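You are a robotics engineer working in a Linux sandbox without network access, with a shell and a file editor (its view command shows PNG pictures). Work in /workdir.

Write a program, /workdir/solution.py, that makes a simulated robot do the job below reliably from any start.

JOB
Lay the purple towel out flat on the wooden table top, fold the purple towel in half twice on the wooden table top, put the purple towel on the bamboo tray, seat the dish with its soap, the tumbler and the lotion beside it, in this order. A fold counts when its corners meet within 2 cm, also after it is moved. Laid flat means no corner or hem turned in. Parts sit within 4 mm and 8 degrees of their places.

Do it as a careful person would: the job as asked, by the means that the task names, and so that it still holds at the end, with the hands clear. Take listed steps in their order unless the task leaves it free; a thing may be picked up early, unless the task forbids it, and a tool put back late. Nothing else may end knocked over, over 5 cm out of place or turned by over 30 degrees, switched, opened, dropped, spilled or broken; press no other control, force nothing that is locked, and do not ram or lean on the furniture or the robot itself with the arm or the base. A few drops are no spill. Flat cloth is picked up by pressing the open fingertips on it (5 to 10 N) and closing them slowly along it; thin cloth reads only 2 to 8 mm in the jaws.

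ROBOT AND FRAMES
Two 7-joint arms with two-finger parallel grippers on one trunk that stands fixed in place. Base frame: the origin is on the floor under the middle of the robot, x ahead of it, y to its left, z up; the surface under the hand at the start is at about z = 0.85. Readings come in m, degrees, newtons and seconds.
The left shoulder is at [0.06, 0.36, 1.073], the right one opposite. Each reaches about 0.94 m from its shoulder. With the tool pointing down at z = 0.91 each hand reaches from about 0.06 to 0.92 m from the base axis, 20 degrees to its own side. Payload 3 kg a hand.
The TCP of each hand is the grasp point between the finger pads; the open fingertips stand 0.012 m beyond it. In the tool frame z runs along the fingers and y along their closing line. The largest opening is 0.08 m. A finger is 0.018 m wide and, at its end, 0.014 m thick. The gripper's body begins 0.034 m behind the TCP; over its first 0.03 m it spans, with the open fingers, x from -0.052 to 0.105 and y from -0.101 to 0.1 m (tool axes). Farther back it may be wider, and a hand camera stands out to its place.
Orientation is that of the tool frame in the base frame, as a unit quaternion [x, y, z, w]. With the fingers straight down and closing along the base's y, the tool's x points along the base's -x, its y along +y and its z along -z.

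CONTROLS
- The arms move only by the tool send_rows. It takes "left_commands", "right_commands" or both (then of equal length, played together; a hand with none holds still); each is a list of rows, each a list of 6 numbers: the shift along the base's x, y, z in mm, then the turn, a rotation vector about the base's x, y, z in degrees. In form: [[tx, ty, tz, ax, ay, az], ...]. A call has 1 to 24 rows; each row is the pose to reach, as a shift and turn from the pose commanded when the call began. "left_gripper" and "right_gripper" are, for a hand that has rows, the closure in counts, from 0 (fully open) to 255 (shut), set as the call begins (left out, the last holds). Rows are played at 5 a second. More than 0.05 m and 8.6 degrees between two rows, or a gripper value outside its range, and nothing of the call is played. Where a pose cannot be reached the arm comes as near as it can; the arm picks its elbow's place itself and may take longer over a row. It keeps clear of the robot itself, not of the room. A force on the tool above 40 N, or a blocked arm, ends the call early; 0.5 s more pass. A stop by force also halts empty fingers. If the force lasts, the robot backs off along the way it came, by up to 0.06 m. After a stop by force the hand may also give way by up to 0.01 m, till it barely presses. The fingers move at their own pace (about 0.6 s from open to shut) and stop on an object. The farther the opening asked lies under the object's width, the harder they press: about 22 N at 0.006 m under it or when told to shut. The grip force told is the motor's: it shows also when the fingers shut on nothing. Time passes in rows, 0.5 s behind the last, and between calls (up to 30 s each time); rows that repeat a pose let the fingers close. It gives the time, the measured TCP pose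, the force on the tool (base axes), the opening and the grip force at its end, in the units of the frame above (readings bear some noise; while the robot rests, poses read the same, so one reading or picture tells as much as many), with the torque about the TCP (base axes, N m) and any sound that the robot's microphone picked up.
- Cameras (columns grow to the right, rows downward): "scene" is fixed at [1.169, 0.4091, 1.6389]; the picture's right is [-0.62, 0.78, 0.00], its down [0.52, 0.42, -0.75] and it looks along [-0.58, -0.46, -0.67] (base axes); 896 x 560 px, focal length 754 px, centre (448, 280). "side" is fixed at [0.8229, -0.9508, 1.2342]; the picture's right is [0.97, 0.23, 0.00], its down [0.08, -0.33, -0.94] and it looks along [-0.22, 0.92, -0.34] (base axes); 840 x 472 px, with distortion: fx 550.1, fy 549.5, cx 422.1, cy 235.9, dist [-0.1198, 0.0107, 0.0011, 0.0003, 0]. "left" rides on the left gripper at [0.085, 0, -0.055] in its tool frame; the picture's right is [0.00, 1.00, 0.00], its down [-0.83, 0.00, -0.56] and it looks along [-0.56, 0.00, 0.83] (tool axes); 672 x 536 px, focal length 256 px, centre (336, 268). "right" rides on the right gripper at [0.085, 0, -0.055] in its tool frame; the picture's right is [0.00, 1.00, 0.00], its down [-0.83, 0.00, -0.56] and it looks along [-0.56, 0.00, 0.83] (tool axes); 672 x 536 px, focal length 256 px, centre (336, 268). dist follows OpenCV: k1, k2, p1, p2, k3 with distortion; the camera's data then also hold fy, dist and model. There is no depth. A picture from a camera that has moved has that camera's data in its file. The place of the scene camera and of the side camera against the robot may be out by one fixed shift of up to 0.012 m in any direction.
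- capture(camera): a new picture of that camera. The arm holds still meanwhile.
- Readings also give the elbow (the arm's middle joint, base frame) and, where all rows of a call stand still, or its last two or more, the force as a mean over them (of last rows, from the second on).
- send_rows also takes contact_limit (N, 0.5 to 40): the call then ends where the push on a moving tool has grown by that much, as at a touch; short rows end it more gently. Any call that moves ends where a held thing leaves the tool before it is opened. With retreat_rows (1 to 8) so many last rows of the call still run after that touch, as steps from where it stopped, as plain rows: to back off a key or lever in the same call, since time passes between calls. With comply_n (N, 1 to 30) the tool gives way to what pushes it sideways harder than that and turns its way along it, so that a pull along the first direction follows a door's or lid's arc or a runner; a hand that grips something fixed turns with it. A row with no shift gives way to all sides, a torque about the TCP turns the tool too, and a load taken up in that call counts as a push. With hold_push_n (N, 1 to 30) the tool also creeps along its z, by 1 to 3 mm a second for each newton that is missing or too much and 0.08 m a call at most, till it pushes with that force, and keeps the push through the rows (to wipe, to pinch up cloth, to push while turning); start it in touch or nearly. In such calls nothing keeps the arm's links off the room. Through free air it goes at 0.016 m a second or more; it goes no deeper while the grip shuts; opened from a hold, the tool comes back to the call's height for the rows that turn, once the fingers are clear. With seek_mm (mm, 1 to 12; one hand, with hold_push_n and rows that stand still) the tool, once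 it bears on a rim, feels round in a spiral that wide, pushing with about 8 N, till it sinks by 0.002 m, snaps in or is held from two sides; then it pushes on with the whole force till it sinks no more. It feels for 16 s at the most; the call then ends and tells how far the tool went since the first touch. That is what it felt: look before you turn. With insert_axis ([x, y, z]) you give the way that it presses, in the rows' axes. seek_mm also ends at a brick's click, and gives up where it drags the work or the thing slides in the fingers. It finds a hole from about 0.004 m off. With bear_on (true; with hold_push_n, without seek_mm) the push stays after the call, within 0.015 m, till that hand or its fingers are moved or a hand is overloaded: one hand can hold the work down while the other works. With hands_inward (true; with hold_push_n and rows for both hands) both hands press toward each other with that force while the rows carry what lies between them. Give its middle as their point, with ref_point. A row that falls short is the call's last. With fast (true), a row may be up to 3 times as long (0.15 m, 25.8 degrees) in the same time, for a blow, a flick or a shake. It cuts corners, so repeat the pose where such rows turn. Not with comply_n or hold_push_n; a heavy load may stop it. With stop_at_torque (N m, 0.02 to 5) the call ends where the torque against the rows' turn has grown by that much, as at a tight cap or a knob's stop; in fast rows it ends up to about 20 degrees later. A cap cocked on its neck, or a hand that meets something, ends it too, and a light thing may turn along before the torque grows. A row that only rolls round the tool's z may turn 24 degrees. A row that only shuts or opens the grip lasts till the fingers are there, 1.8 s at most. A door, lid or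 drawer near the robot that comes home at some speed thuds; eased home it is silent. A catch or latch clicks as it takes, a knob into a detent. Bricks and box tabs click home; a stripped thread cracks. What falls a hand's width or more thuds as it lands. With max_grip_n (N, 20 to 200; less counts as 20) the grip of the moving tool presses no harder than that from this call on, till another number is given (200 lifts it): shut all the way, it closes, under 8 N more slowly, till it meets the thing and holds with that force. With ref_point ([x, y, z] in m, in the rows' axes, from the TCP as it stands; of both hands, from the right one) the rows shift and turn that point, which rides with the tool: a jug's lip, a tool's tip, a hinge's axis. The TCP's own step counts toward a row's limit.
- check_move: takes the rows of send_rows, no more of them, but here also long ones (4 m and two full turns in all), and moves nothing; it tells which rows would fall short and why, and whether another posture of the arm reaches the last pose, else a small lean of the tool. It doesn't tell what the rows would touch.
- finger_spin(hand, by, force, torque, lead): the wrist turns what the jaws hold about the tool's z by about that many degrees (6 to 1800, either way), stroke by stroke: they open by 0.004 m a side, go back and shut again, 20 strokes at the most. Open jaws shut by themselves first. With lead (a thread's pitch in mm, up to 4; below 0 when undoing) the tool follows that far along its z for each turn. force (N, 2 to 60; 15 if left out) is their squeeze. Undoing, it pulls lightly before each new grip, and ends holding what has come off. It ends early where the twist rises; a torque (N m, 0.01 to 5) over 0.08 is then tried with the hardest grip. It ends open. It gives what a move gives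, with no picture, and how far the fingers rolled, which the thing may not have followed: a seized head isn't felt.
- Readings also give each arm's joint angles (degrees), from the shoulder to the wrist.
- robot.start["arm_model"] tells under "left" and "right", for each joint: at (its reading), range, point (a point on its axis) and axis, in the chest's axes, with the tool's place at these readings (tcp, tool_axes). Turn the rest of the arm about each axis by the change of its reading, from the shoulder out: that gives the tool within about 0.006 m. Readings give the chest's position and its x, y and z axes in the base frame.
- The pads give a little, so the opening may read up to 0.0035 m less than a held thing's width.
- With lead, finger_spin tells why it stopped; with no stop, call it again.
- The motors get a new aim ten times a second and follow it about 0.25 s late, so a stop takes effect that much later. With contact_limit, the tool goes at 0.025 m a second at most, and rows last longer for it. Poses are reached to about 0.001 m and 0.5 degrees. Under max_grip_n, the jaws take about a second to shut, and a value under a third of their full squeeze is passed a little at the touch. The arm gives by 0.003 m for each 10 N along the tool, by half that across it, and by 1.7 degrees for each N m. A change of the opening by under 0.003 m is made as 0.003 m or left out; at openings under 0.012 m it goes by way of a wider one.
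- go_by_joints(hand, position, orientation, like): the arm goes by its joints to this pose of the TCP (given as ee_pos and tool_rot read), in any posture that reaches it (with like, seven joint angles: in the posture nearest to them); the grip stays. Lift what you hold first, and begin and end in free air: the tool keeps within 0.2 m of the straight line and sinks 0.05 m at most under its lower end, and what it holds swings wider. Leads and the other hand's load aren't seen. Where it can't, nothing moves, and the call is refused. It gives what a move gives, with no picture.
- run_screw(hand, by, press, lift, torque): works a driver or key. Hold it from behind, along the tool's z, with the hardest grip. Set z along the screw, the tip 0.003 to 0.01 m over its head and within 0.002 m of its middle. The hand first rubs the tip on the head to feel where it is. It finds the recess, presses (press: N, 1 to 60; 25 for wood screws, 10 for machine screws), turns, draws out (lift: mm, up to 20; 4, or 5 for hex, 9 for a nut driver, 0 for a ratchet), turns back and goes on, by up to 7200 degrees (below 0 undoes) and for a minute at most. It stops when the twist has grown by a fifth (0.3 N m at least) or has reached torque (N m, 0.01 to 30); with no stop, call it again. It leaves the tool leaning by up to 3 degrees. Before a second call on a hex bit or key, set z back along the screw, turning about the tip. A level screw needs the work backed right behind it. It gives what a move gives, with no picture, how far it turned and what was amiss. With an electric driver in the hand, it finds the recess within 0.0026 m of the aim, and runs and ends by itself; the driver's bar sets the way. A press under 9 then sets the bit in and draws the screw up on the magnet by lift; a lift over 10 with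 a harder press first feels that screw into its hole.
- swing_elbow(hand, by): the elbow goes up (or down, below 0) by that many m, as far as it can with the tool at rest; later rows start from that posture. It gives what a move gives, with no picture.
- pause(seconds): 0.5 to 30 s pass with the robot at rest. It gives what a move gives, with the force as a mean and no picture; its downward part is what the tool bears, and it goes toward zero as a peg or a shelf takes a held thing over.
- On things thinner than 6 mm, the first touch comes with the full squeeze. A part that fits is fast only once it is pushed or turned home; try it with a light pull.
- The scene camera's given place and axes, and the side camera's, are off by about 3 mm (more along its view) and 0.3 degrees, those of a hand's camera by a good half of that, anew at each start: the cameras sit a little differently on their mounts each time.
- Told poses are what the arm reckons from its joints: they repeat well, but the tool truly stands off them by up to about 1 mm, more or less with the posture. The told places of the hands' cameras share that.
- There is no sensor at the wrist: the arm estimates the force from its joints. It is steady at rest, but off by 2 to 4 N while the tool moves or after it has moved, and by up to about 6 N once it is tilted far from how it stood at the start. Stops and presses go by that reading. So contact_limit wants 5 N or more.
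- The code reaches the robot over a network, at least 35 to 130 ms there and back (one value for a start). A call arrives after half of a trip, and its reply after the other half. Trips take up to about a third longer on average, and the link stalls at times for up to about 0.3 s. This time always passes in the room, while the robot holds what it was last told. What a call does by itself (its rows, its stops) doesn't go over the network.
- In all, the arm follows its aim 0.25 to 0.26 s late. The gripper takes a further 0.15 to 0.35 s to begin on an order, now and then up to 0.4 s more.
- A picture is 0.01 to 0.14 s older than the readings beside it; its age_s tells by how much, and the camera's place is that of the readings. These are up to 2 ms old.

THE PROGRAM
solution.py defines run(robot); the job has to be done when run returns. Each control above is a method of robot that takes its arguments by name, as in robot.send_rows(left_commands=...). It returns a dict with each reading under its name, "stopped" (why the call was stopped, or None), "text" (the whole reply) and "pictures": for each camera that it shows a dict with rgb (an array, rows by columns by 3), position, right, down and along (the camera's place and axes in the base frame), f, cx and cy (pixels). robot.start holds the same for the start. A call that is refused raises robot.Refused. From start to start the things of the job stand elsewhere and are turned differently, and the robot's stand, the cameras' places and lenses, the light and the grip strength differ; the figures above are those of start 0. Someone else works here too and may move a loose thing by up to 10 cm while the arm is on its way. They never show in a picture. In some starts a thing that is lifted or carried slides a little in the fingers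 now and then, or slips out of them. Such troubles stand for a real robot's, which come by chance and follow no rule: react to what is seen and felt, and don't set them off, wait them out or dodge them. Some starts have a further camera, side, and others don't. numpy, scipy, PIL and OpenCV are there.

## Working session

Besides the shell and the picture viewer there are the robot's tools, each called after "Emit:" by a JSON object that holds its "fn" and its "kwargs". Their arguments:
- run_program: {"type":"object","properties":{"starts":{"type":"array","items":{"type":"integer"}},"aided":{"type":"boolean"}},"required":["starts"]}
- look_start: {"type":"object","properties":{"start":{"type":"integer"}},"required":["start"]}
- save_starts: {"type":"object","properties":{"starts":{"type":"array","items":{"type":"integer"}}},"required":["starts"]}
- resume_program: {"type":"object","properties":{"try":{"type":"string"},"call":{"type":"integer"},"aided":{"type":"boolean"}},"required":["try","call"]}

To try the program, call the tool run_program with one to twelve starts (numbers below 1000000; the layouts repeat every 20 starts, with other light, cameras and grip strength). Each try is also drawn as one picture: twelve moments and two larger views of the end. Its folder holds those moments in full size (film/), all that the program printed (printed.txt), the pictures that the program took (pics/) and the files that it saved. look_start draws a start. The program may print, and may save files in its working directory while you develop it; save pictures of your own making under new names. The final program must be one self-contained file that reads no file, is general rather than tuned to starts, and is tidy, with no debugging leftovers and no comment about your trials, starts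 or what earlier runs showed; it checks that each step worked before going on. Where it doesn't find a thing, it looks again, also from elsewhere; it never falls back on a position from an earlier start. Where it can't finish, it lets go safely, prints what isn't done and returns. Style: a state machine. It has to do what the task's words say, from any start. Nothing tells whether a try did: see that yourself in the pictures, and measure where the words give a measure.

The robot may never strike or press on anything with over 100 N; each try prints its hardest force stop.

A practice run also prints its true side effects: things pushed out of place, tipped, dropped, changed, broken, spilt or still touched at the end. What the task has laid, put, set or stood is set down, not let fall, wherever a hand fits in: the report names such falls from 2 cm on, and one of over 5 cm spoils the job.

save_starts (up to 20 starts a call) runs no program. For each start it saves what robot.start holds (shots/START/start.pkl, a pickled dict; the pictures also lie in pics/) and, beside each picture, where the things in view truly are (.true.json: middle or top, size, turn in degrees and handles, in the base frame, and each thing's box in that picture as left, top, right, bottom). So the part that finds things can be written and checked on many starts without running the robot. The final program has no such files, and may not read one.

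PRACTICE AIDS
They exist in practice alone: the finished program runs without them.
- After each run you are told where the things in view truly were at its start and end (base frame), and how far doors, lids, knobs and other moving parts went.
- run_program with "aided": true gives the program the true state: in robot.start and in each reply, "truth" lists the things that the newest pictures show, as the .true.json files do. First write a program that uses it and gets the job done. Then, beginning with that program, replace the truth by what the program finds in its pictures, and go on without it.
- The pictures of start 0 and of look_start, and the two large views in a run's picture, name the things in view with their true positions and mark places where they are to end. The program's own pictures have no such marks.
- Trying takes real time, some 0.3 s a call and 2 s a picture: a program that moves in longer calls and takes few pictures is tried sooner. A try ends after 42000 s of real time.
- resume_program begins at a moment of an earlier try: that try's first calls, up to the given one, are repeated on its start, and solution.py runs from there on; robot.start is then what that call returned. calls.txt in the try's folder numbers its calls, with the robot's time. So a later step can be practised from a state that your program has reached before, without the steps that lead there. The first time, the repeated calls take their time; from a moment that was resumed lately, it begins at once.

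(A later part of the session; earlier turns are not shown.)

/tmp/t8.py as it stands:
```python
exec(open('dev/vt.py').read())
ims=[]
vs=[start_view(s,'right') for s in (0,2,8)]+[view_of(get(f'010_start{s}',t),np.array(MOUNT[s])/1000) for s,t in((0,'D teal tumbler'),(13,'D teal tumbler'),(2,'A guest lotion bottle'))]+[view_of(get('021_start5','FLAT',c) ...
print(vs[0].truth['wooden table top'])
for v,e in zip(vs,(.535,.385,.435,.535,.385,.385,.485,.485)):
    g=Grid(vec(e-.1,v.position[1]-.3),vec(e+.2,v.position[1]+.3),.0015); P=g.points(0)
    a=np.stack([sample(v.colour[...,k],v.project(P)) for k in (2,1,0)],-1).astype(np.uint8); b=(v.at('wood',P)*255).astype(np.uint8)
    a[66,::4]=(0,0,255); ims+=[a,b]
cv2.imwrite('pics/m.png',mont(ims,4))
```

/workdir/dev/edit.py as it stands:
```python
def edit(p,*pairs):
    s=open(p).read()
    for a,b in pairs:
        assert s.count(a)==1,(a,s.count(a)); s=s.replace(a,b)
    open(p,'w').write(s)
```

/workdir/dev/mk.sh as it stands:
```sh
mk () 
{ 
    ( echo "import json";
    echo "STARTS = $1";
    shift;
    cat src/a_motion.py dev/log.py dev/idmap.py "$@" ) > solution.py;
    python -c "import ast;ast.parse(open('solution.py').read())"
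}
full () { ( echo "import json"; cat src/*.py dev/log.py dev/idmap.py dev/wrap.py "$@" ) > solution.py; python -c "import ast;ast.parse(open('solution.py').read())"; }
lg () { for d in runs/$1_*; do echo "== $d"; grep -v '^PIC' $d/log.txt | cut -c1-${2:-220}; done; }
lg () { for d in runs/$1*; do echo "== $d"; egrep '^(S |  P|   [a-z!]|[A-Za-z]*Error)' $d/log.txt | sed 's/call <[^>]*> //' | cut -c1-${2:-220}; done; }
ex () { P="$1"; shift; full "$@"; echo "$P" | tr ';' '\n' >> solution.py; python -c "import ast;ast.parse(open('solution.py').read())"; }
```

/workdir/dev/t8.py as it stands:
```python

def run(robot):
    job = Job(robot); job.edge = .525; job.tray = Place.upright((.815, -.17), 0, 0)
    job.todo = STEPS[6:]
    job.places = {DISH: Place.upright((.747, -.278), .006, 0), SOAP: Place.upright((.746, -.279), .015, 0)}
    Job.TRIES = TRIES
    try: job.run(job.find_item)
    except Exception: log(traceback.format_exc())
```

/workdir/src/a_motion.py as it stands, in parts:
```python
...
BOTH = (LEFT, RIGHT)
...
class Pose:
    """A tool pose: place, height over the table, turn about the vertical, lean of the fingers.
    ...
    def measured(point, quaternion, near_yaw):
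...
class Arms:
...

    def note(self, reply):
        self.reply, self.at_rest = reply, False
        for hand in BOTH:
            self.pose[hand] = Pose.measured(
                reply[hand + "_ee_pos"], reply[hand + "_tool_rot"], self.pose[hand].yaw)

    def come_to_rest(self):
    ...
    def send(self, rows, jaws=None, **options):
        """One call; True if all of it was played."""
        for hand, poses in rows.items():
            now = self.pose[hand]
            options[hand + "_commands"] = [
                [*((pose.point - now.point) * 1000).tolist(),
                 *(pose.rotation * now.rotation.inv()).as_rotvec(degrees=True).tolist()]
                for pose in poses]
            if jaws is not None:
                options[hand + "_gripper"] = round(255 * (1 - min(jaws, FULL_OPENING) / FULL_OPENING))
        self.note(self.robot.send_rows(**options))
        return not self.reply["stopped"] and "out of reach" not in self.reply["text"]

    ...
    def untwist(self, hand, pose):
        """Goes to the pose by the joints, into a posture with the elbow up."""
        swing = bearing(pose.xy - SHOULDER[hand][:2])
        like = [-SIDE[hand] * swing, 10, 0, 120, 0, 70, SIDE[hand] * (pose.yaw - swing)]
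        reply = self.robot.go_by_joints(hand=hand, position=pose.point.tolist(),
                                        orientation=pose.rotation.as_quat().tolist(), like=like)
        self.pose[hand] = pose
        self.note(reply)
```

```bash
cd /workdir && cat dev/edit.py && python - <<'E'
import sys; sys.path.insert(0,'dev')
from edit import edit
edit('src/a_motion.py',
('''    def note(self, reply):
        self.reply, self.at_rest = reply, False
        for hand in BOTH:
            self.pose[hand] = Pose.measured(
                reply[hand + "_ee_pos"], reply[hand + "_tool_rot"], self.pose[hand].yaw)
''','''    def note(self, reply, **near):
        """Takes in the readings. Each yaw is counted within half a turn of the pose given, or else of the last one."""
        self.reply, self.at_rest = reply, False
        for hand, pose in {**self.pose, **near}.items():
            self.pose[hand] = Pose.measured(reply[hand + "_ee_pos"], reply[hand + "_tool_rot"], pose.yaw)
'''),
('''        self.note(self.robot.send_rows(**options))
''','''        self.note(self.robot.send_rows(**options), **{hand: poses[len(poses) // 2] for hand, poses in rows.items()})
'''),
('''        self.pose[hand] = pose
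        self.note(reply)''','''        self.note(reply, **{hand: pose})'''))
E
source dev/mk.sh; ex "TRIES=3" dev/t8.py; cat dev/log.py
```

```text
def edit(p,*pairs):
    s=open(p).read()
    for a,b in pairs:
        assert s.count(a)==1,(a,s.count(a)); s=s.replace(a,b)
    open(p,'w').write(s)


def log(*a):
    with open('log.txt', 'a') as f: f.write(' '.join(str(x) for x in a) + '\n')
def mm(v): return np.round(np.array(v) * 1000).astype(int).tolist()
def m1(v): return np.round(np.array(v) * 1000, 1).tolist()
def truth(r, name):
    for t in r.get('truth', []):
        if t['name'] == name: return t
_send = Arms.send
def _logged(self, rows, jaws=None, **o):
    ok = _send(self, rows, jaws, **o)
    if not ok: log('   !!', 't%.0f' % self.reply['time'], (self.reply['stopped'] or '')[:90], [l[:200] for l in self.reply['text'].split('\n') if 'out of reach' in l])
    return ok
Arms.send = _logged
```

Emit:
{"fn": "resume_program", "kwargs": {"try": "042_start212", "call": 195, "aided": true}}

```text
start 212: the program ran to its end; ended at 410 s after 103 calls; force stops 0; side effects: none; picture: runs/047_start212/film.png
truly, at the start (base frame, m): purple towel middle [0.683, 0.444, 0.862], its own corners [[0.679, 0.301, 0.853], [0.686, 0.298, 0.871], [0.738, 0.576, 0.878], [0.665, 0.593, 0.853]], 31% lying open; wooden table top top [0.935, -0.1, 0.85], turned -90.0 degrees; bamboo tray top [0.815, -0.116, 0.856], turned -90.0 degrees; ribbed soap dish middle [0.617, -0.063, 0.864], turned -3.0 degrees; guest soap middle [0.611, -0.167, 0.867], turned -58.0 degrees; teal tumbler middle [0.607, -0.249, 0.894], turned -93.0 degrees; guest lotion bottle middle [0.603, -0.315, 0.894], turned -93.0 degrees; guest goods tray middle [0.611, -0.175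, 0.854], turned -93.0 degrees; bamboo guest tray middle [0.815, -0.17, 0.863], turned -90.0 degrees
truly, at the end (base frame, m): purple towel middle [0.805, -0.117, 0.868], its own corners [[0.707, -0.187, 0.87], [0.711, -0.179, 0.877], [0.721, -0.179, 0.859], [0.718, -0.184, 0.864]], 27% lying open; wooden table top top [0.935, -0.1, 0.85], turned -90.0 degrees; bamboo tray top [0.815, -0.116, 0.856], turned -90.0 degrees; ribbed soap dish middle [0.747, -0.278, 0.865], turned -90.0 degrees; guest soap middle [0.746, -0.279, 0.877], turned -90.0 degrees; teal tumbler middle [0.834, -0.277, 0.895], turned 52.0 degrees; guest lotion bottle middle [0.902, -0.278, 0.895], turned -93.0 degrees; bamboo guest tray middle [0.815, -0.17, 0.863], turned -90.0 degrees; guest goods tray middle [0.611, -0.175, 0.854], turned -93.0 degrees; orange tablet middle [0.859, 0.535, 0.857], turned 90.0 degrees; pink tablet middle [0.88, 0.514, 0.857], turned 90.0 degrees; tablet dish middle [0.88, 0.535, 0.857], turned 90.0 degrees; white tablet middle [0.88, 0.556, 0.857], turned 90.0 degrees; yellow tablet middle [0.901, 0.535, 0.857], turned 90.0 degrees; foundation brush middle [0.96, 0.357, 0.857], turned 87.0 degrees; powder brush middle [1.0, 0.357, 0.86], turned 94.0 degrees
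truly, parts that move: nail lamp start button slides from 0 (shut) to 3 (open) mm: -0 at the start, -0 to -0 on the way, -0 at the end; tweezers leg turns from 6 (shut) to 0 (open) degrees: -0 at the start, -0 to -0 on the way, -0 at the end
```

```bash
cd /workdir && grep -v '^PIC' runs/047_start212/log.txt | cut -c1-260; cat runs/047_start212/printed.txt
```

```text
S find_item ok t266-281 dish [-68.0, -108.0, 15.0] y-90 | soap [-69.0, -109.0, 27.0] y-90 | tumbler [-283.0, -40.0, 28.0] y-115 | lotion [-212.0, -145.0, 44.0] y-93 J [-65, 40, 75, 101, -41, 72, -70] [29, -6, -8, 140, -1, 46, 47]
   grasp toppled tumbler h 0.036 p 0 157>130 gap 0.015
   take 51.9 F 30.6
   lower [0.9, -0.0, -1.9] True
S stand_up ok t281-305 dish [-68.0, -108.0, 15.0] y-90 | soap [-69.0, -109.0, 27.0] y-90 | tumbler [-283.0, -40.0, 28.0] y-115 | lotion [-212.0, -145.0, 44.0] y-93 J [-65, 40, 74, 101, -41, 72, -70] [67, 49, -42, 72, 20, 69, 79]
S find_item ok t305-322 dish [-68.0, -108.0, 15.0] y-90 | soap [-69.0, -109.0, 27.0] y-90 | tumbler [-167.0, 259.0, 26.0] y39 | lotion [-212.0, -145.0, 44.0] y-93 J [-65, 40, 74, 101, -41, 72, -70] [43, 40, -11, 74, 8, 67, -101]
   take 51.7 F 31.4
   !! t335 stopped in row 5 (right hand): the force on the tool changed by as much as was asked; the  []
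   lower [0.8, -0.5, -0.4] True
S stand_up ok t322-339 dish [-68.0, -108.0, 15.0] y-90 | soap [-69.0, -109.0, 27.0] y-90 | tumbler [-167.0, 259.0, 26.0] y39 | lotion [-212.0, -145.0, 44.0] y-93 J [-65, 40, 74, 101, -41, 71, -70] [51, 39, -14, 71, 9, 71, -94]
S find_item ok t339-353 dish [-68.0, -108.0, 15.0] y-90 | soap [-69.0, -109.0, 27.0] y-90 | tumbler [-160.0, 248.0, 39.0] y52 | lotion [-212.0, -145.0, 44.0] y-93 J [-65, 40, 74, 101, -41, 71, -70] [41, 35, -38, 69, 21, 82, 5]
   grasp tumbler h 0.064 p 0 60>60 gap 0.015
   take 54.8 F 31.5
S take_item ok t353-362 dish [-68.0, -108.0, 15.0] y-90 | soap [-69.0, -109.0, 27.0] y-90 | tumbler [-160.0, 248.0, 39.0] y52 | lotion [-212.0, -145.0, 44.0] y-93 J [-65, 40, 74, 101, -41, 71, -70] [52, 46, -23, 76, 18, 62, -32]
   held tumbler met 0.70 off [-0.6, 0.5, -1.1] tilt 0.3
   !! t370 stopped in row 4 (right hand): the force on the tool changed by as much as was asked; the  []
   lower [0.3, 0.3, 0.6] True
S put_item ok t362-372 dish [-68.0, -108.0, 15.0] y-90 | soap [-69.0, -109.0, 27.0] y-90 | tumbler [19.0, -108.0, 60.0] y52 | lotion [-212.0, -145.0, 44.0] y-93 J [-65, 40, 74, 101, -41, 71, -70] [19, 54, -25, 54, 20, 76, -61]
S check_seat ok t372-375 dish [-68.0, -108.0, 15.0] y-90 | soap [-69.0, -109.0, 27.0] y-90 | tumbler [19.0, -107.0, 45.0] y52 | lotion [-212.0, -145.0, 44.0] y-93 J [-65, 40, 74, 101, -41, 71, -70] [20, 55, -24, 51, 21, 71, -59]
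S find_item ok t375-378 dish [-68.0, -108.0, 15.0] y-90 | soap [-69.0, -109.0, 27.0] y-90 | tumbler [19.0, -107.0, 45.0] y52 | lotion [-212.0, -145.0, 44.0] y-93 J [-65, 40, 74, 101, -41, 71, -70] [50, 14, -41, 105, 10, 65, 6]
   grasp lotion h 0.0765 p -30 150>150 gap 0.015
   take 16.8 F 31.4
S take_item ok t378-389 dish [-68.0, -108.0, 15.0] y-90 | soap [-69.0, -109.0, 27.0] y-90 | tumbler [19.0, -107.0, 45.0] y52 | lotion [-212.0, -145.0, 44.0] y-93 J [-65, 40, 74, 101, -41, 71, -70] [48, 8, -45, 140, -50, 14, -99]
   held lotion met 0.92 off [-0.4, -0.3, 0.3] tilt 0.2
   !! t397 stopped in row 6 (right hand): the force on the tool changed by as much as was asked; the  []
   lower [0.3, 1.0, -0.1] True
S put_item ok t389-399 dish [-68.0, -108.0, 15.0] y-90 | soap [-69.0, -109.0, 27.0] y-90 | tumbler [19.0, -107.0, 45.0] y52 | lotion [89.0, -107.0, 67.0] y-93 J [-65, 40, 74, 101, -41, 71, -70] [24, 54, -26, 63, 1, 43, -138]
S check_seat ok t399-402 dish [-68.0, -108.0, 15.0] y-90 | soap [-69.0, -109.0, 27.0] y-90 | tumbler [19.0, -107.0, 45.0] y52 | lotion [87.0, -108.0, 45.0] y-93 J [-65, 40, 74, 101, -41, 71, -70] [14, 54, -14, 51, 12, 66, -147]
S review ok t402-408 dish [-68.0, -108.0, 15.0] y-90 | soap [-69.0, -109.0, 27.0] y-90 | tumbler [19.0, -107.0, 45.0] y52 | lotion [87.0, -108.0, 45.0] y-93 J [-65, 40, 74, 101, -41, 71, -70] [36, 44, -38, 65, 26, 79, 1]
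  P Done.
```

View /workdir/runs/047_start212/film.png

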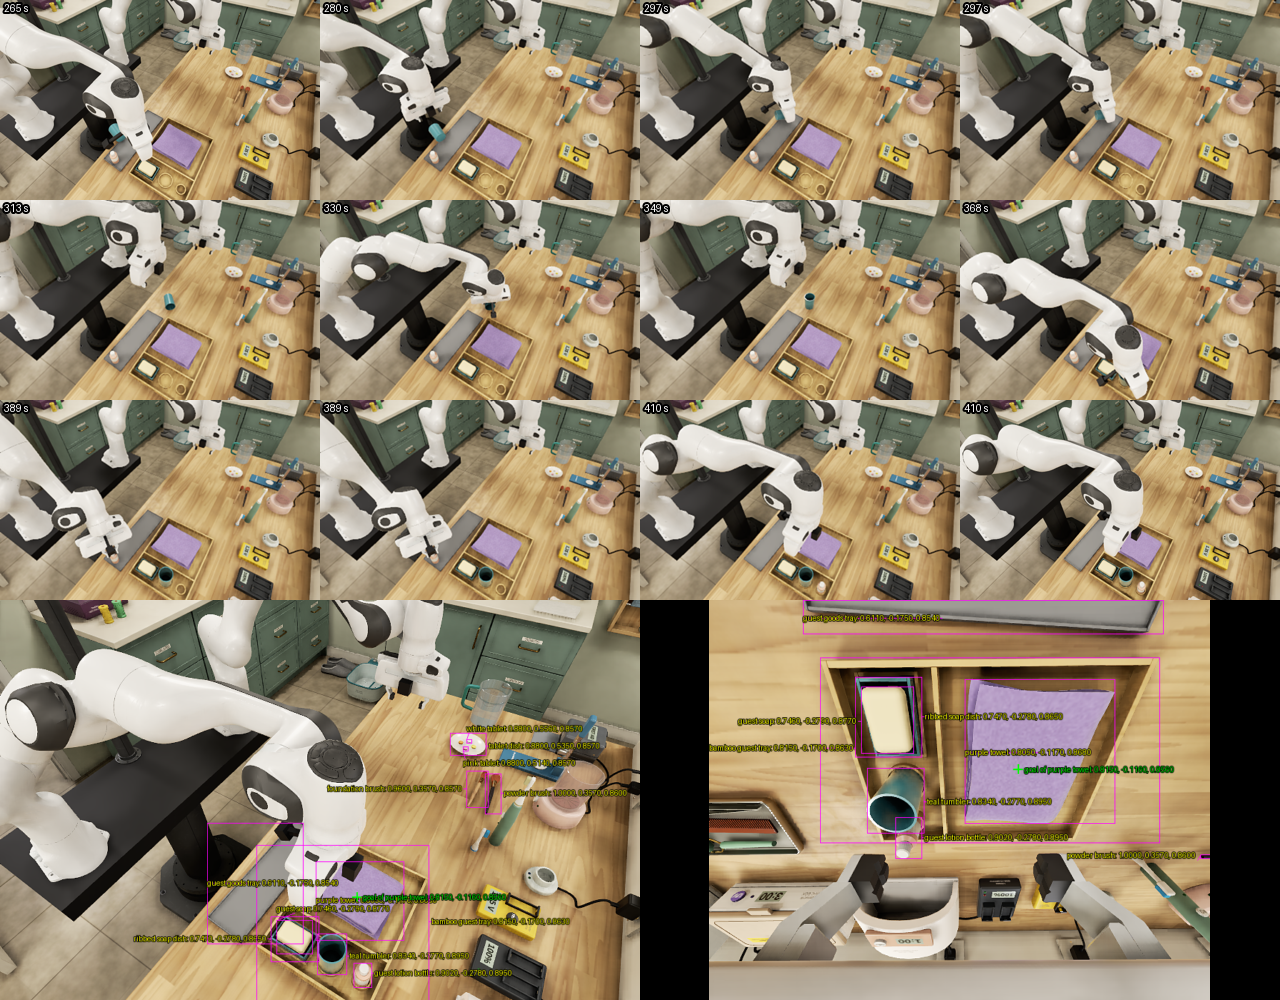

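```bash
cd /workdir && cp -r src dev/src_v47 && cat src/*.py > solution.py && cp solution.py dev/solution_v47.py && cat dev/t2.py; cat dev/idmap.py | cut -c1-300 | head -20; ls shots | head -50; ls runs | tail -40
```

```text
def topple(job, item, way, yaw):
    a = job.arms
    job.todo = STEPS[STEPS.index('seat the ' + item.name):]
    job.find_item(); job.take_item(); p = a.pose[RIGHT]
    q = Pose(p.xy + vec(*way), p.height + .05, yaw)
    a.move({RIGHT: p.moved(up=.09)}, {RIGHT: q.moved(up=.04)}, {RIGHT: replace(q, lean=-50 * heading(yaw), height=p.height)})
    a.stay([RIGHT], 3, jaws=.08); a.move({RIGHT: replace(q, height=.16)})
    job.run(job.find_item)
def run(robot):
    job = Job(robot); s = start_id(robot); log('start', s)
    try:
        T = {0: (LOTION, (0, -.1), 0), 2: (LOTION, (.17, .12), 90), 5: (TUMBLER, (0, -.16), 60), 8: (LOTION, (0, -.08), 150), 17: (TUMBLER, (.03, .34), 0)}
        if s in T:
            job.survey(); topple(job, *T[s])
        else:
            Job.find_item = lambda self: None
            job.run(job.survey)
    except Exception: log(traceback.format_exc())
IDS = {(1.1599, 0.4902, 2.0542, 0.651): 3, (1.1158, 0.1741, 1.684, 0.591): 131, (1.4078, 0.7118, 1.7382, 0.5827): 8, (1.1352, 0.3932, 2.0414, 0.5899): 231, (1.0558, 0.6006, 1.6828, 0.5731): 5, (1.3373, 0.0536, 1.6592, 0.5735): 17, (1.0413, 0.3353, 1.6711, 0.4089): 71, (1.23, 0.5099, 2.0178, 0.5369):
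def start_id(robot):
    s = robot.start
    return IDS.get(tuple(round(float(x), 4) for x in list(s['pictures']['scene']['position']) + [s['left_ee_pos'][0]]))
0
1
10
11
111
12
13
131
14
15
151
16
17
171
18
19
191
2
211
231
25
3
31
32
4
45
5
51
52
6
7
71
8
9
91
036_start146
036_start150
036_start152
036_start153
036_start155
036_start157
036_start158
037_start142
038_start142
039_start142
040_start142
041_start160
041_start161
041_start162
041_start163
041_start165
041_start167
041_start170
041_start172
041_start173
041_start174
041_start177
041_start178
042_start200
042_start203
042_start204
042_start206
042_start208
042_start209
042_start212
042_start215
042_start216
042_start217
042_start219
042_start251
043_start212
044_start212
045_start212
046_start212
047_start212
```

```bash
cd /workdir && cat src/b_view.py src/d_towel.py; grep -v '^PIC' runs/036_start152/log.txt | cut -c1-240 | head -30
```

```text
# ---------------------------------------------------------------- pictures

def lift(xy, height):
    """Points on a level at this height over the table."""
    xy = np.asarray(xy, float)
    return np.concatenate([xy, np.full((*xy.shape[:-1], 1), TABLE_Z + height)], -1)


def box(xs, ys, zs):
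    return np.array([(x, y, z) for x in xs for y in ys for z in zs], float)


def ramp(values, zero, one):
    return np.clip((values - zero) / (one - zero), 0, 1)


def sample(image, pixels):
    """The image between its pixels; zero outside it."""
    places = [pixels[..., 1] - 0.5, pixels[..., 0] - 0.5]
    return ndimage.map_coordinates(image, places, order=1)


@dataclass(frozen=True)
class Grid:
    """Square cells over a patch of the table; rows run along x and columns along y."""
    low: np.ndarray
    high: np.ndarray
    cell: float

    def points(self, height):
        xs, ys = (np.arange(a, b, self.cell) for a, b in zip(self.low, self.high))
        return lift(np.stack(np.meshgrid(xs, ys, indexing="ij"), -1), height)

    def xy(self, cells):
        return self.low + self.cell * np.asarray(cells)


class View:
    """A picture of a hand's camera, with how much each pixel looks like each material."""

    def __init__(self, picture, hand_pose, opening, mount, wood):
        self.told_position = np.asarray(picture["position"], float)
        self.told_axes = np.array([picture["right"], picture["down"], picture["along"]], float)
        self.focal, self.centre = picture["f"], vec(picture["cx"], picture["cy"])
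        self.remount(mount)
        self.clear = self.beside_hand(picture["rgb"].shape[:2], hand_pose, opening)
        self.colour = cv2.GaussianBlur(picture["rgb"].astype(np.float32), (0, 0), 0.7)
        colour = np.log(self.colour + 4)
        channels = np.array([colour[..., 0] - colour[..., 1], colour[..., 2] - colour[..., 1], colour[..., 1]])
        self.wood = self.find_wood(channels) if wood is None else wood
        self.looks = self.materials(*(channels - self.wood[:, None, None]))

    def remount(self, mount):
        """Corrects the told camera by a shift and a turn in its own axes."""
        self.position = self.told_position + mount[:3] @ self.told_axes
        self.axes = Rotation.from_rotvec(mount[3:]).as_matrix() @ self.told_axes

    def project(self, points):
        local = (points - self.position) @ self.axes.T
        return self.centre + self.focal * local[..., :2] / np.maximum(local[..., 2:], 1e-3)

    def at(self, material, points):
        return sample(self.looks[material], self.project(points))

    def sees(self, points):
        return sample(self.clear, self.project(points)) > 0.99

    def beside_hand(self, size, hand_pose, opening):
        parts = [box((-0.028, 0.024), (-0.1, 0.1), (-0.036, -0.05))]
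        for side in (-1, 1):
            parts.append(np.vstack([
                box((-0.009, 0.009), side * (opening / 2 + vec(-0.001, 0.015)), (0.0115,)),
                box((-0.01, 0.011), side * (opening / 2 + vec(-0.001, 0.03)), (-0.034,))]))
        clear = np.ones(size, np.float32)
        for part in parts:
            pixels = self.project(hand_pose.point + hand_pose.rotation.apply(part))
            cv2.fillConvexPoly(clear, cv2.convexHull(pixels.astype(np.int32)), 0)
        return clear

    def find_wood(self, channels):
        """The colour of the table top, in a picture that shows much of it."""
        red, blue, _ = channels
        wood = (red > 0.08) & (red < 0.5) & (blue < -0.27) & (self.clear > 0)
        return np.median(channels[:, wood if wood.mean() > 0.02 else self.clear > 0], axis=1)

    @staticmethod
    def materials(red, blue, light):
        """The channels are logarithms, relative to the wood: red and blue over green, and green."""
        teal = ramp(red, -0.24, -0.42)
        peach = (ramp(blue + red, 0.08, 0.16) * ramp(red, -0.09, -0.04)
                 * ramp(blue, 0.04, 0.1) * ramp(blue, 0.45, 0.35))
        pale = ramp(red, -0.05, -0.08) * ramp(light, -0.15, 0.05) * ramp(blue + red, 0.36, 0.28) * (1 - teal)
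        return {
            "light": light,
            "warmth": red - blue,
            "wood": ramp(blue - red - 0.5 * np.maximum(light, -0.3), 0.28, 0.18),
            "purple": ramp(np.minimum(0.95 * blue, blue + 1.2 * red), 0.22, 0.42),
            "teal": np.maximum(teal, ramp(light, -1.8, -2.4) * ramp(red, 0.0, -0.15)),
            "cream": pale * ramp(blue - red + 0.25 * light, 0.1, 0.17) * ramp(blue - 0.3 * light, 0.27, 0.21),
            "soap": (ramp(red + 0.42 * blue, 0.02, -0.02) * ramp(blue - 0.3 * np.maximum(light, 0), 0.24, 0.16)
                     * ramp(light, -1.0, -0.6) * (1 - teal)),
            "white": pale * ramp(blue, 0.2, 0.27),
            "peach": peach,
            "lotion": np.maximum(peach, pale * ramp(blue, 0.04, 0.12))}


# ---------------------------------------------------------------- the towel in the pictures

TOWEL_LENGTH, TOWEL_WIDTH = 0.36, 0.3
TOWEL_AREA = TOWEL_LENGTH * TOWEL_WIDTH
NEAR, FAR = -1, 1


@dataclass(frozen=True)
class Outline:
    """The towel from above. Ahead is the one of its two axes that lies closer to x."""
    border: np.ndarray
    area: float
    whole: bool

    @property
    def ahead(self):
        return heading(wrap(cv2.minAreaRect(self.border.astype(np.float32))[2], 90))

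    def corner(self, far, left):
        """The outermost point toward a corner; far and left are 1 or -1."""
        out = self.border @ (far * self.ahead + left * left_of(self.ahead))
        return self.border[out > out.max() - 0.001].mean(axis=0)

    @property
    def corners(self):
        """Near right, far right, far left, near left."""
        return np.array([self.corner(*signs) for signs in ((-1, -1), (1, -1), (1, 1), (-1, 1))])

    @property
    def centre(self):
        return np.array(cv2.minAreaRect(self.border.astype(np.float32))[0])

    @property
    def size(self):
        return vec(np.ptp(self.border @ self.ahead), np.ptp(self.border @ left_of(self.ahead)))

    @property
    def sides(self):
        """The lengths of the right, far, left and near sides."""
        return np.linalg.norm(self.corners - np.roll(self.corners, -1, 0), axis=1)

    @property
    def lies_open(self):
        """True if at least one side is unfolded to its whole length."""
        return self.area > 0.7 * TOWEL_AREA or self.area > 0.55 * TOWEL_AREA and self.size.max() > TOWEL_LENGTH - 0.03

    def measures(self, depth, width, tolerance, either_way=False):
        """True if the sides that run ahead have this depth and the others this width."""
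        fits = np.all(abs(self.sides - [depth, width] * 2) < tolerance)
        return bool(fits) or either_way and self.measures(width, depth, tolerance)

    def hem(self, end):
        """For each hand, the point just inside its corner on the hem at the NEAR or FAR end."""
        ys = {RIGHT: self.corner(end, -1)[1] + 0.022, LEFT: self.corner(end, 1)[1] - 0.024}
        return {hand: vec(end * np.max(end * self.border[abs(self.border[:, 1] - y) < 0.005, 0]), y)
                for hand, y in ys.items()}

    def meeting_point(self, end, layers):
        """The point of a hem that a fold lays on the other hem's, and the way across that hem.

        A towel that is folded once has all its corners on the right.
        """
        right, left = self.corner(end, -1), self.corner(end, 1)
        if layers == 1:
            return (right + left) / 2, -left_of(unit(left - right))
        return right, unit(self.corners[[1, 2]].sum(axis=0) - self.corners[[0, 3]].sum(axis=0))

    def moved(self, by):
        return replace(self, border=self.border + by)

    def widened(self, by):
        """The border, moved outward by this much."""
        loop = self.border[::5]
        away = outward(np.roll(loop, -3, 0) - np.roll(loop, 3, 0) + 1e-9)
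        return loop + by * away * np.sign(np.sum(away * (loop - self.centre)))

    def still_there(self, views, height, table_edge_x):
        """True if these close views show cloth just inside the outline and none well outside it."""
        for by in (-0.012, 0.03):
            points = lift(self.widened(by), height)
            points = points[points[:, 0] > table_edge_x + 0.01]
            close = [points[view.sees(points) & (np.linalg.norm(points - view.position, axis=1) < 0.24)]
                     for view in views]
            purple = np.concatenate([view.at("purple", some) > 0.5 for view, some in zip(views, close)])
            if len(purple) > 20 and np.mean(purple == (by < 0)) < 0.85:
                return False
        return True

    def stands_up(self, views, height):
        """True if one of the views shows cloth well outside the outline, as where a corner is raised."""
        outside = lift(self.widened(0.014), height)
        return any(np.sum(view.sees(outside) & (view.at("purple", outside) > 0.5)) >= 2 for view in views)


def towel_outline(views, grid, height):
    """The largest purple patch; each spot is judged by the camera that is most nearly over it."""
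    points = grid.points(height)
    weights = [view.sees(points) / np.linalg.norm(points - view.position, axis=-1) ** 8 for view in views]
    purple = sum(w * view.at("purple", points) for w, view in zip(weights, views)) / (sum(weights) + 1e-9)
    patch = cv2.morphologyEx((purple > 0.5).astype(np.uint8), cv2.MORPH_OPEN, np.ones((2, 2), np.uint8), anchor=(0, 0))
    contours = cv2.findContours(((purple > 0.5) & (cv2.dilate(patch, np.ones((5, 5), np.uint8)) > 0)).astype(np.uint8),
                                cv2.RETR_EXTERNAL, cv2.CHAIN_APPROX_NONE)[0]
    if not contours:
        return None
    cells = max(contours, key=cv2.contourArea)
    area = cv2.contourArea(cells) * grid.cell ** 2
    if area < 0.008:
        return None
    cells = cells[:, 0, ::-1]
    unknown = ndimage.maximum_filter(sum(weights) == 0, 5, mode="constant", cval=True)
    return Outline(grid.xy(cells), area, not unknown[cells[:, 0], cells[:, 1]].any())


def best_path(gain):
    """The column in each row that gives the greatest sum, moving one column a row at most."""
    totals = [gain[0]]
    for row in gain[1:]:
        totals.append(row + ndimage.maximum_filter1d(totals[-1], 3))
    path = [int(totals[-1].argmax())]
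    for total in totals[-2::-1]:
        low = max(0, path[-1] - 1)
        path.append(low + int(total[low:path[-1] + 2].argmax()))
    return np.array(path[::-1])


def top_hem(view, outline, height):
    """Points along the free hem on top of the bundle, right to left. It casts a shadow on its far side."""
    ahead, left = outline.ahead, left_of(outline.ahead)
    along, across = np.arange(-0.19, 0.19, 0.002), np.arange(-0.09, 0.09, 0.001)
    xy = outline.centre + along[:, None, None] * left + across[None, :, None] * ahead
    light, purple = view.at("light", lift(xy, height)), view.at("purple", lift(xy, height)) > 0.5
    inside = ndimage.binary_erosion(ndimage.binary_closing(purple, np.ones((3, 5))), np.ones((1, 7)))
    share = np.cumsum(purple, axis=1) / np.maximum(purple.sum(axis=1, keepdims=True), 1)
    step = -ndimage.gaussian_filter(light, (1.2, 1.0), order=(0, 1))
    gain = np.where(inside & (share > 0.45), np.clip(step, 0, 0.04), 0)
    path = best_path(gain)
    rows = np.arange(len(path))
    on_top = np.flatnonzero(purple[rows, np.maximum(path - 5, 0)])
    evidence = gain[rows, path]
    if len(on_top) < 100 or np.mean(evidence[on_top] > 0.01) < 0.5:
        return None
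    curve = np.polyfit(along, across[path], 4, w=evidence)
    line = outline.centre + along[:, None] * left + np.polyval(curve, along)[:, None] * ahead
    return line[view.at("purple", lift(line - 0.004 * ahead, height)) > 0.5]
start None
S survey ok t0-9 c0 [155, 301, 3] rel [[7, -3, 18], [59, 275, 25], [-14, 292, 0]] d01 20 d32 79 max 296 xy 296 top 34 open 0.31 sides [109, 284, 106, 285] J [2, -21, 4, 126, 1, 75, 5] [5, 32, 11, 80, -7, 68, -73]
S bring_towel ok t9-23 c0 [144, 94, 3] rel [[8, -3, 18], [3, 280, 24], [-72, 284, 0]] d01 20 d32 79 max 298 xy 298 top 33 open 0.31 sides [100, 280, 103, 290] J [11, 17, 1, 103, 0, 60, 12] [15, 22, 17, 96, -7, 64, -56]
   pinch 0.03 [7.7, 4.2]
   pinch_top_layer [4.8, 4.2]
S spread_towel ok t23-54 c0 [144, 94, 3] rel [[8, -3, 18], [3, 280, 24], [-72, 284, 0]] d01 20 d32 79 max 298 xy 298 top 33 open 0.31 sides [100, 280, 103, 290] J [0, 51, 7, 63, -7, 58, -83] [22, 60, 10, 59, -20, 16, -50]
S check_flat ok t54-56 c0 [66, 135, 3] rel [[340, -95, 1], [311, 190, 10], [145, 211, 0]] d01 353 d32 168 max 365 xy 364 top 33 open 0.75 sides [349, 282, 197, 261] J [-1, 20, 10, 98, -4, 62, -80] [27, 50, 16, 50, -12, 77, -51]
   draw_to [-176, -75]
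S smooth_towel ok t56-65 c0 [66, 135, 3] rel [[340, -95, 1], [311, 190, 10], [145, 211, 0]] d01 353 d32 168 max 365 xy 364 top 33 open 0.75 sides [349, 282, 197, 261] J [-14, 11, 14, 131, 9, 39, -97] [28, 43, 20, 82, -10, 51, -42]
S check_flat FAIL t65-68 c0 [0, 119, 3] rel [[352, -5, 2], [213, 259, 9], [45, 227, 0]] d01 352 d32 171 max 385 xy 385 top 31 open 0.73 sides [347, 295, 197, 236] J [-5, 20, 14, 97, -6, 64, -79] [27, 50, 16, 51, -12, 76, -50]
  P check_flat: the towel did not open
S size_up ok t71-73 c0 [0, 119, 3] rel [[352, -5, 2], [213, 259, 9], [45, 227, 0]] d01 352 d32 171 max 385 xy 385 top 31 open 0.73 sides [351, 293, 197, 235] J [-8, 15, 13, 104, -4, 61, -84] [30, 50, 16, 52, -13, 70, -46]
S bring_towel ok t73-92 c0 [-7, 104, 3] rel [[315, 70, 2], [201, 248, 14], [49, 245, 0]] d01 323 d32 153 max 323 xy 323 top 35 open 0.61 sides [276, 206, 169, 245] J [4, 9, 9, 114, -2, 57, 13] [14, 22, 17, 96, -7, 63, -56]
   pinch 0.03 [8.0, 4.5]
   pinch_top_layer [3.2, 4.5]
S spread_towel ok t92-142 c0 [-7, 104, 3] rel [[315, 70, 2], [201, 248, 14], [49, 245, 0]] d01 323 d32 153 max 323 xy 323 top 35 open 0.61 sides [276, 206, 169, 245] J [-3, 52, 13, 63, -13, 58, -80] [22, 62, 12, 55, -20, 19, -51]
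S check_flat FAIL t142-144 c0 [300, 62, 7] rel [[-48, 76, -4], [29, 289, -4], [-193, 84, -4]] d01 90 d32 302 max 302 xy 302 top 47 open 0.45 sides [142, 283, 298, 182] J [-8, 20, 18, 98, -6, 63, -78] [27, 50, 16, 51, -13, 77, -50]
  P check_flat: the towel did not open
S size_up ok t146-147 c0 [300, 62, 7] rel [[-48, 76, -4], [29, 289, -4], [-193, 84, -4]] d01 90 d32 302 max 302 xy 302 top 47 open 0.45 sides [143, 282, 298, 182] J [-6, 17, 18, 102, -6, 62, -76] [25, 44, 17, 60, -12, 78, -51]
S bring_towel ok t147-169 c0 [245, 70, 9] rel [[-141, 97, -6], [-86, 320, -6], [-268, 85, -31]] d01 171 d32 298 max 331 xy 331 top 45 open 0.47 sides [249, 282, 34, 272] J [7, 7, 5, 118, 0, 56, 13] [14, 22, 18, 96, -7, 63, -57]
   pinch 0.03 [0.0, 0.0]
   pinch 0.032 [0.0, 4.2]
   pinch 0.034 [2.6]
   pinch 0.036000000000000004 [3.2]
   pinch_top_layer [3.2, 4.2]
S spread_towel ok t169-213 c0 [245, 70, 9] rel [[-141, 97, -6], [-86, 320, -6], [-268, 85, -31]] d01 171 d32 298 max 331 xy 331 top 45 open 0.47 sides [249, 282, 34, 272] J [-1, 52, 9, 63, -8, 57, -82] [22, 61, 10, 58, -21, 17, -49]
S check_flat FAIL t213-215 c0 [232, -2, 3] rel [[-164, 223, 0], [90, 374, 0], [65, 53, 21]] d01 277 d32 323 max 385 xy 385 top 36 open 0.72 sides [182, 334, 291, 277] J [-3, 20, 12, 98, -5, 63, -79] [26, 50, 17, 51, -13, 77, -51]
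  P check_flat: the towel did not open
S size_up ok t218-219 c0 [232, -2, 3] rel [[-164, 223, 0], [90, 374, 0], [65, 53, 21]] d01 277 d32 323 max 385 xy 385 top 36 open 0.72 sides [184, 332, 291, 275] J [-2, 17, 13, 102, -4, 61, -78] [25, 45, 17, 59, -12, 78, -50]
S bring_towel FAIL t219-227 c0 [232, -2, 3] rel [[-164, 223, 0], [90, 374, 0], [65, 53, 21]] d01 277 d32 323 max 385 xy 385 top 36 open 0.72 sides [165, 320, 268, 265] J [15, 35, 2, 52, -1, 91, 17] [12, 20, 18, 99, -7, 62, -58]
```

```bash
cd /workdir && source dev/mk.sh && full dev/t2.py && sed -n 30,45p runs/036_start152/calls.txt; grep -n 'PIC' runs/036_start152/log.txt | cut -c1-60 | head -12
```

```text
30 36.0 s send_rows
31 36.8 s send_rows
32 38.1 s send_rows
33 39.1 s send_rows
34 43.0 s send_rows
35 44.6 s send_rows
36 49.3 s send_rows
37 51.9 s send_rows
38 53.6 s send_rows
39 55.8 s send_rows
40 55.8 s capture
41 56.0 s capture
42 57.9 s send_rows
43 58.0 s capture
44 58.1 s capture
45 60.1 s send_rows
2:PIC 1 survey right open 0.0800 {"tcp": [0.4999, -0.2703, 1
3:PIC 2 survey left open 0.0800 {"tcp": [0.4997, 0.3096, 1.1
4:PIC 3 survey right open 0.0800 {"tcp": [0.6012, -0.1681, 1
5:PIC 4 survey right open 0.0800 {"tcp": [0.7538, -0.1961, 1
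7:PIC 5 bring_towel left open 0.0800 {"tcp": [0.7212, 0.4484
8:PIC 6 bring_towel left open 0.0400 {"tcp": [0.6869, 0.4432
9:PIC 7 bring_towel left open 0.0800 {"tcp": [0.6806, 0.2311
11:PIC 8 spread_towel left open 0.0304 {"tcp": [0.6435, 0.35
12:PIC 9 spread_towel right open 0.0301 {"tcp": [0.6501, 0.1
16:PIC 10 check_flat left open 0.0800 {"tcp": [0.7043, 0.270
17:PIC 11 check_flat right open 0.0800 {"tcp": [0.7042, 0.09
19:PIC 12 smooth_towel right open 0.0301 {"tcp": [0.6593, 0.
```

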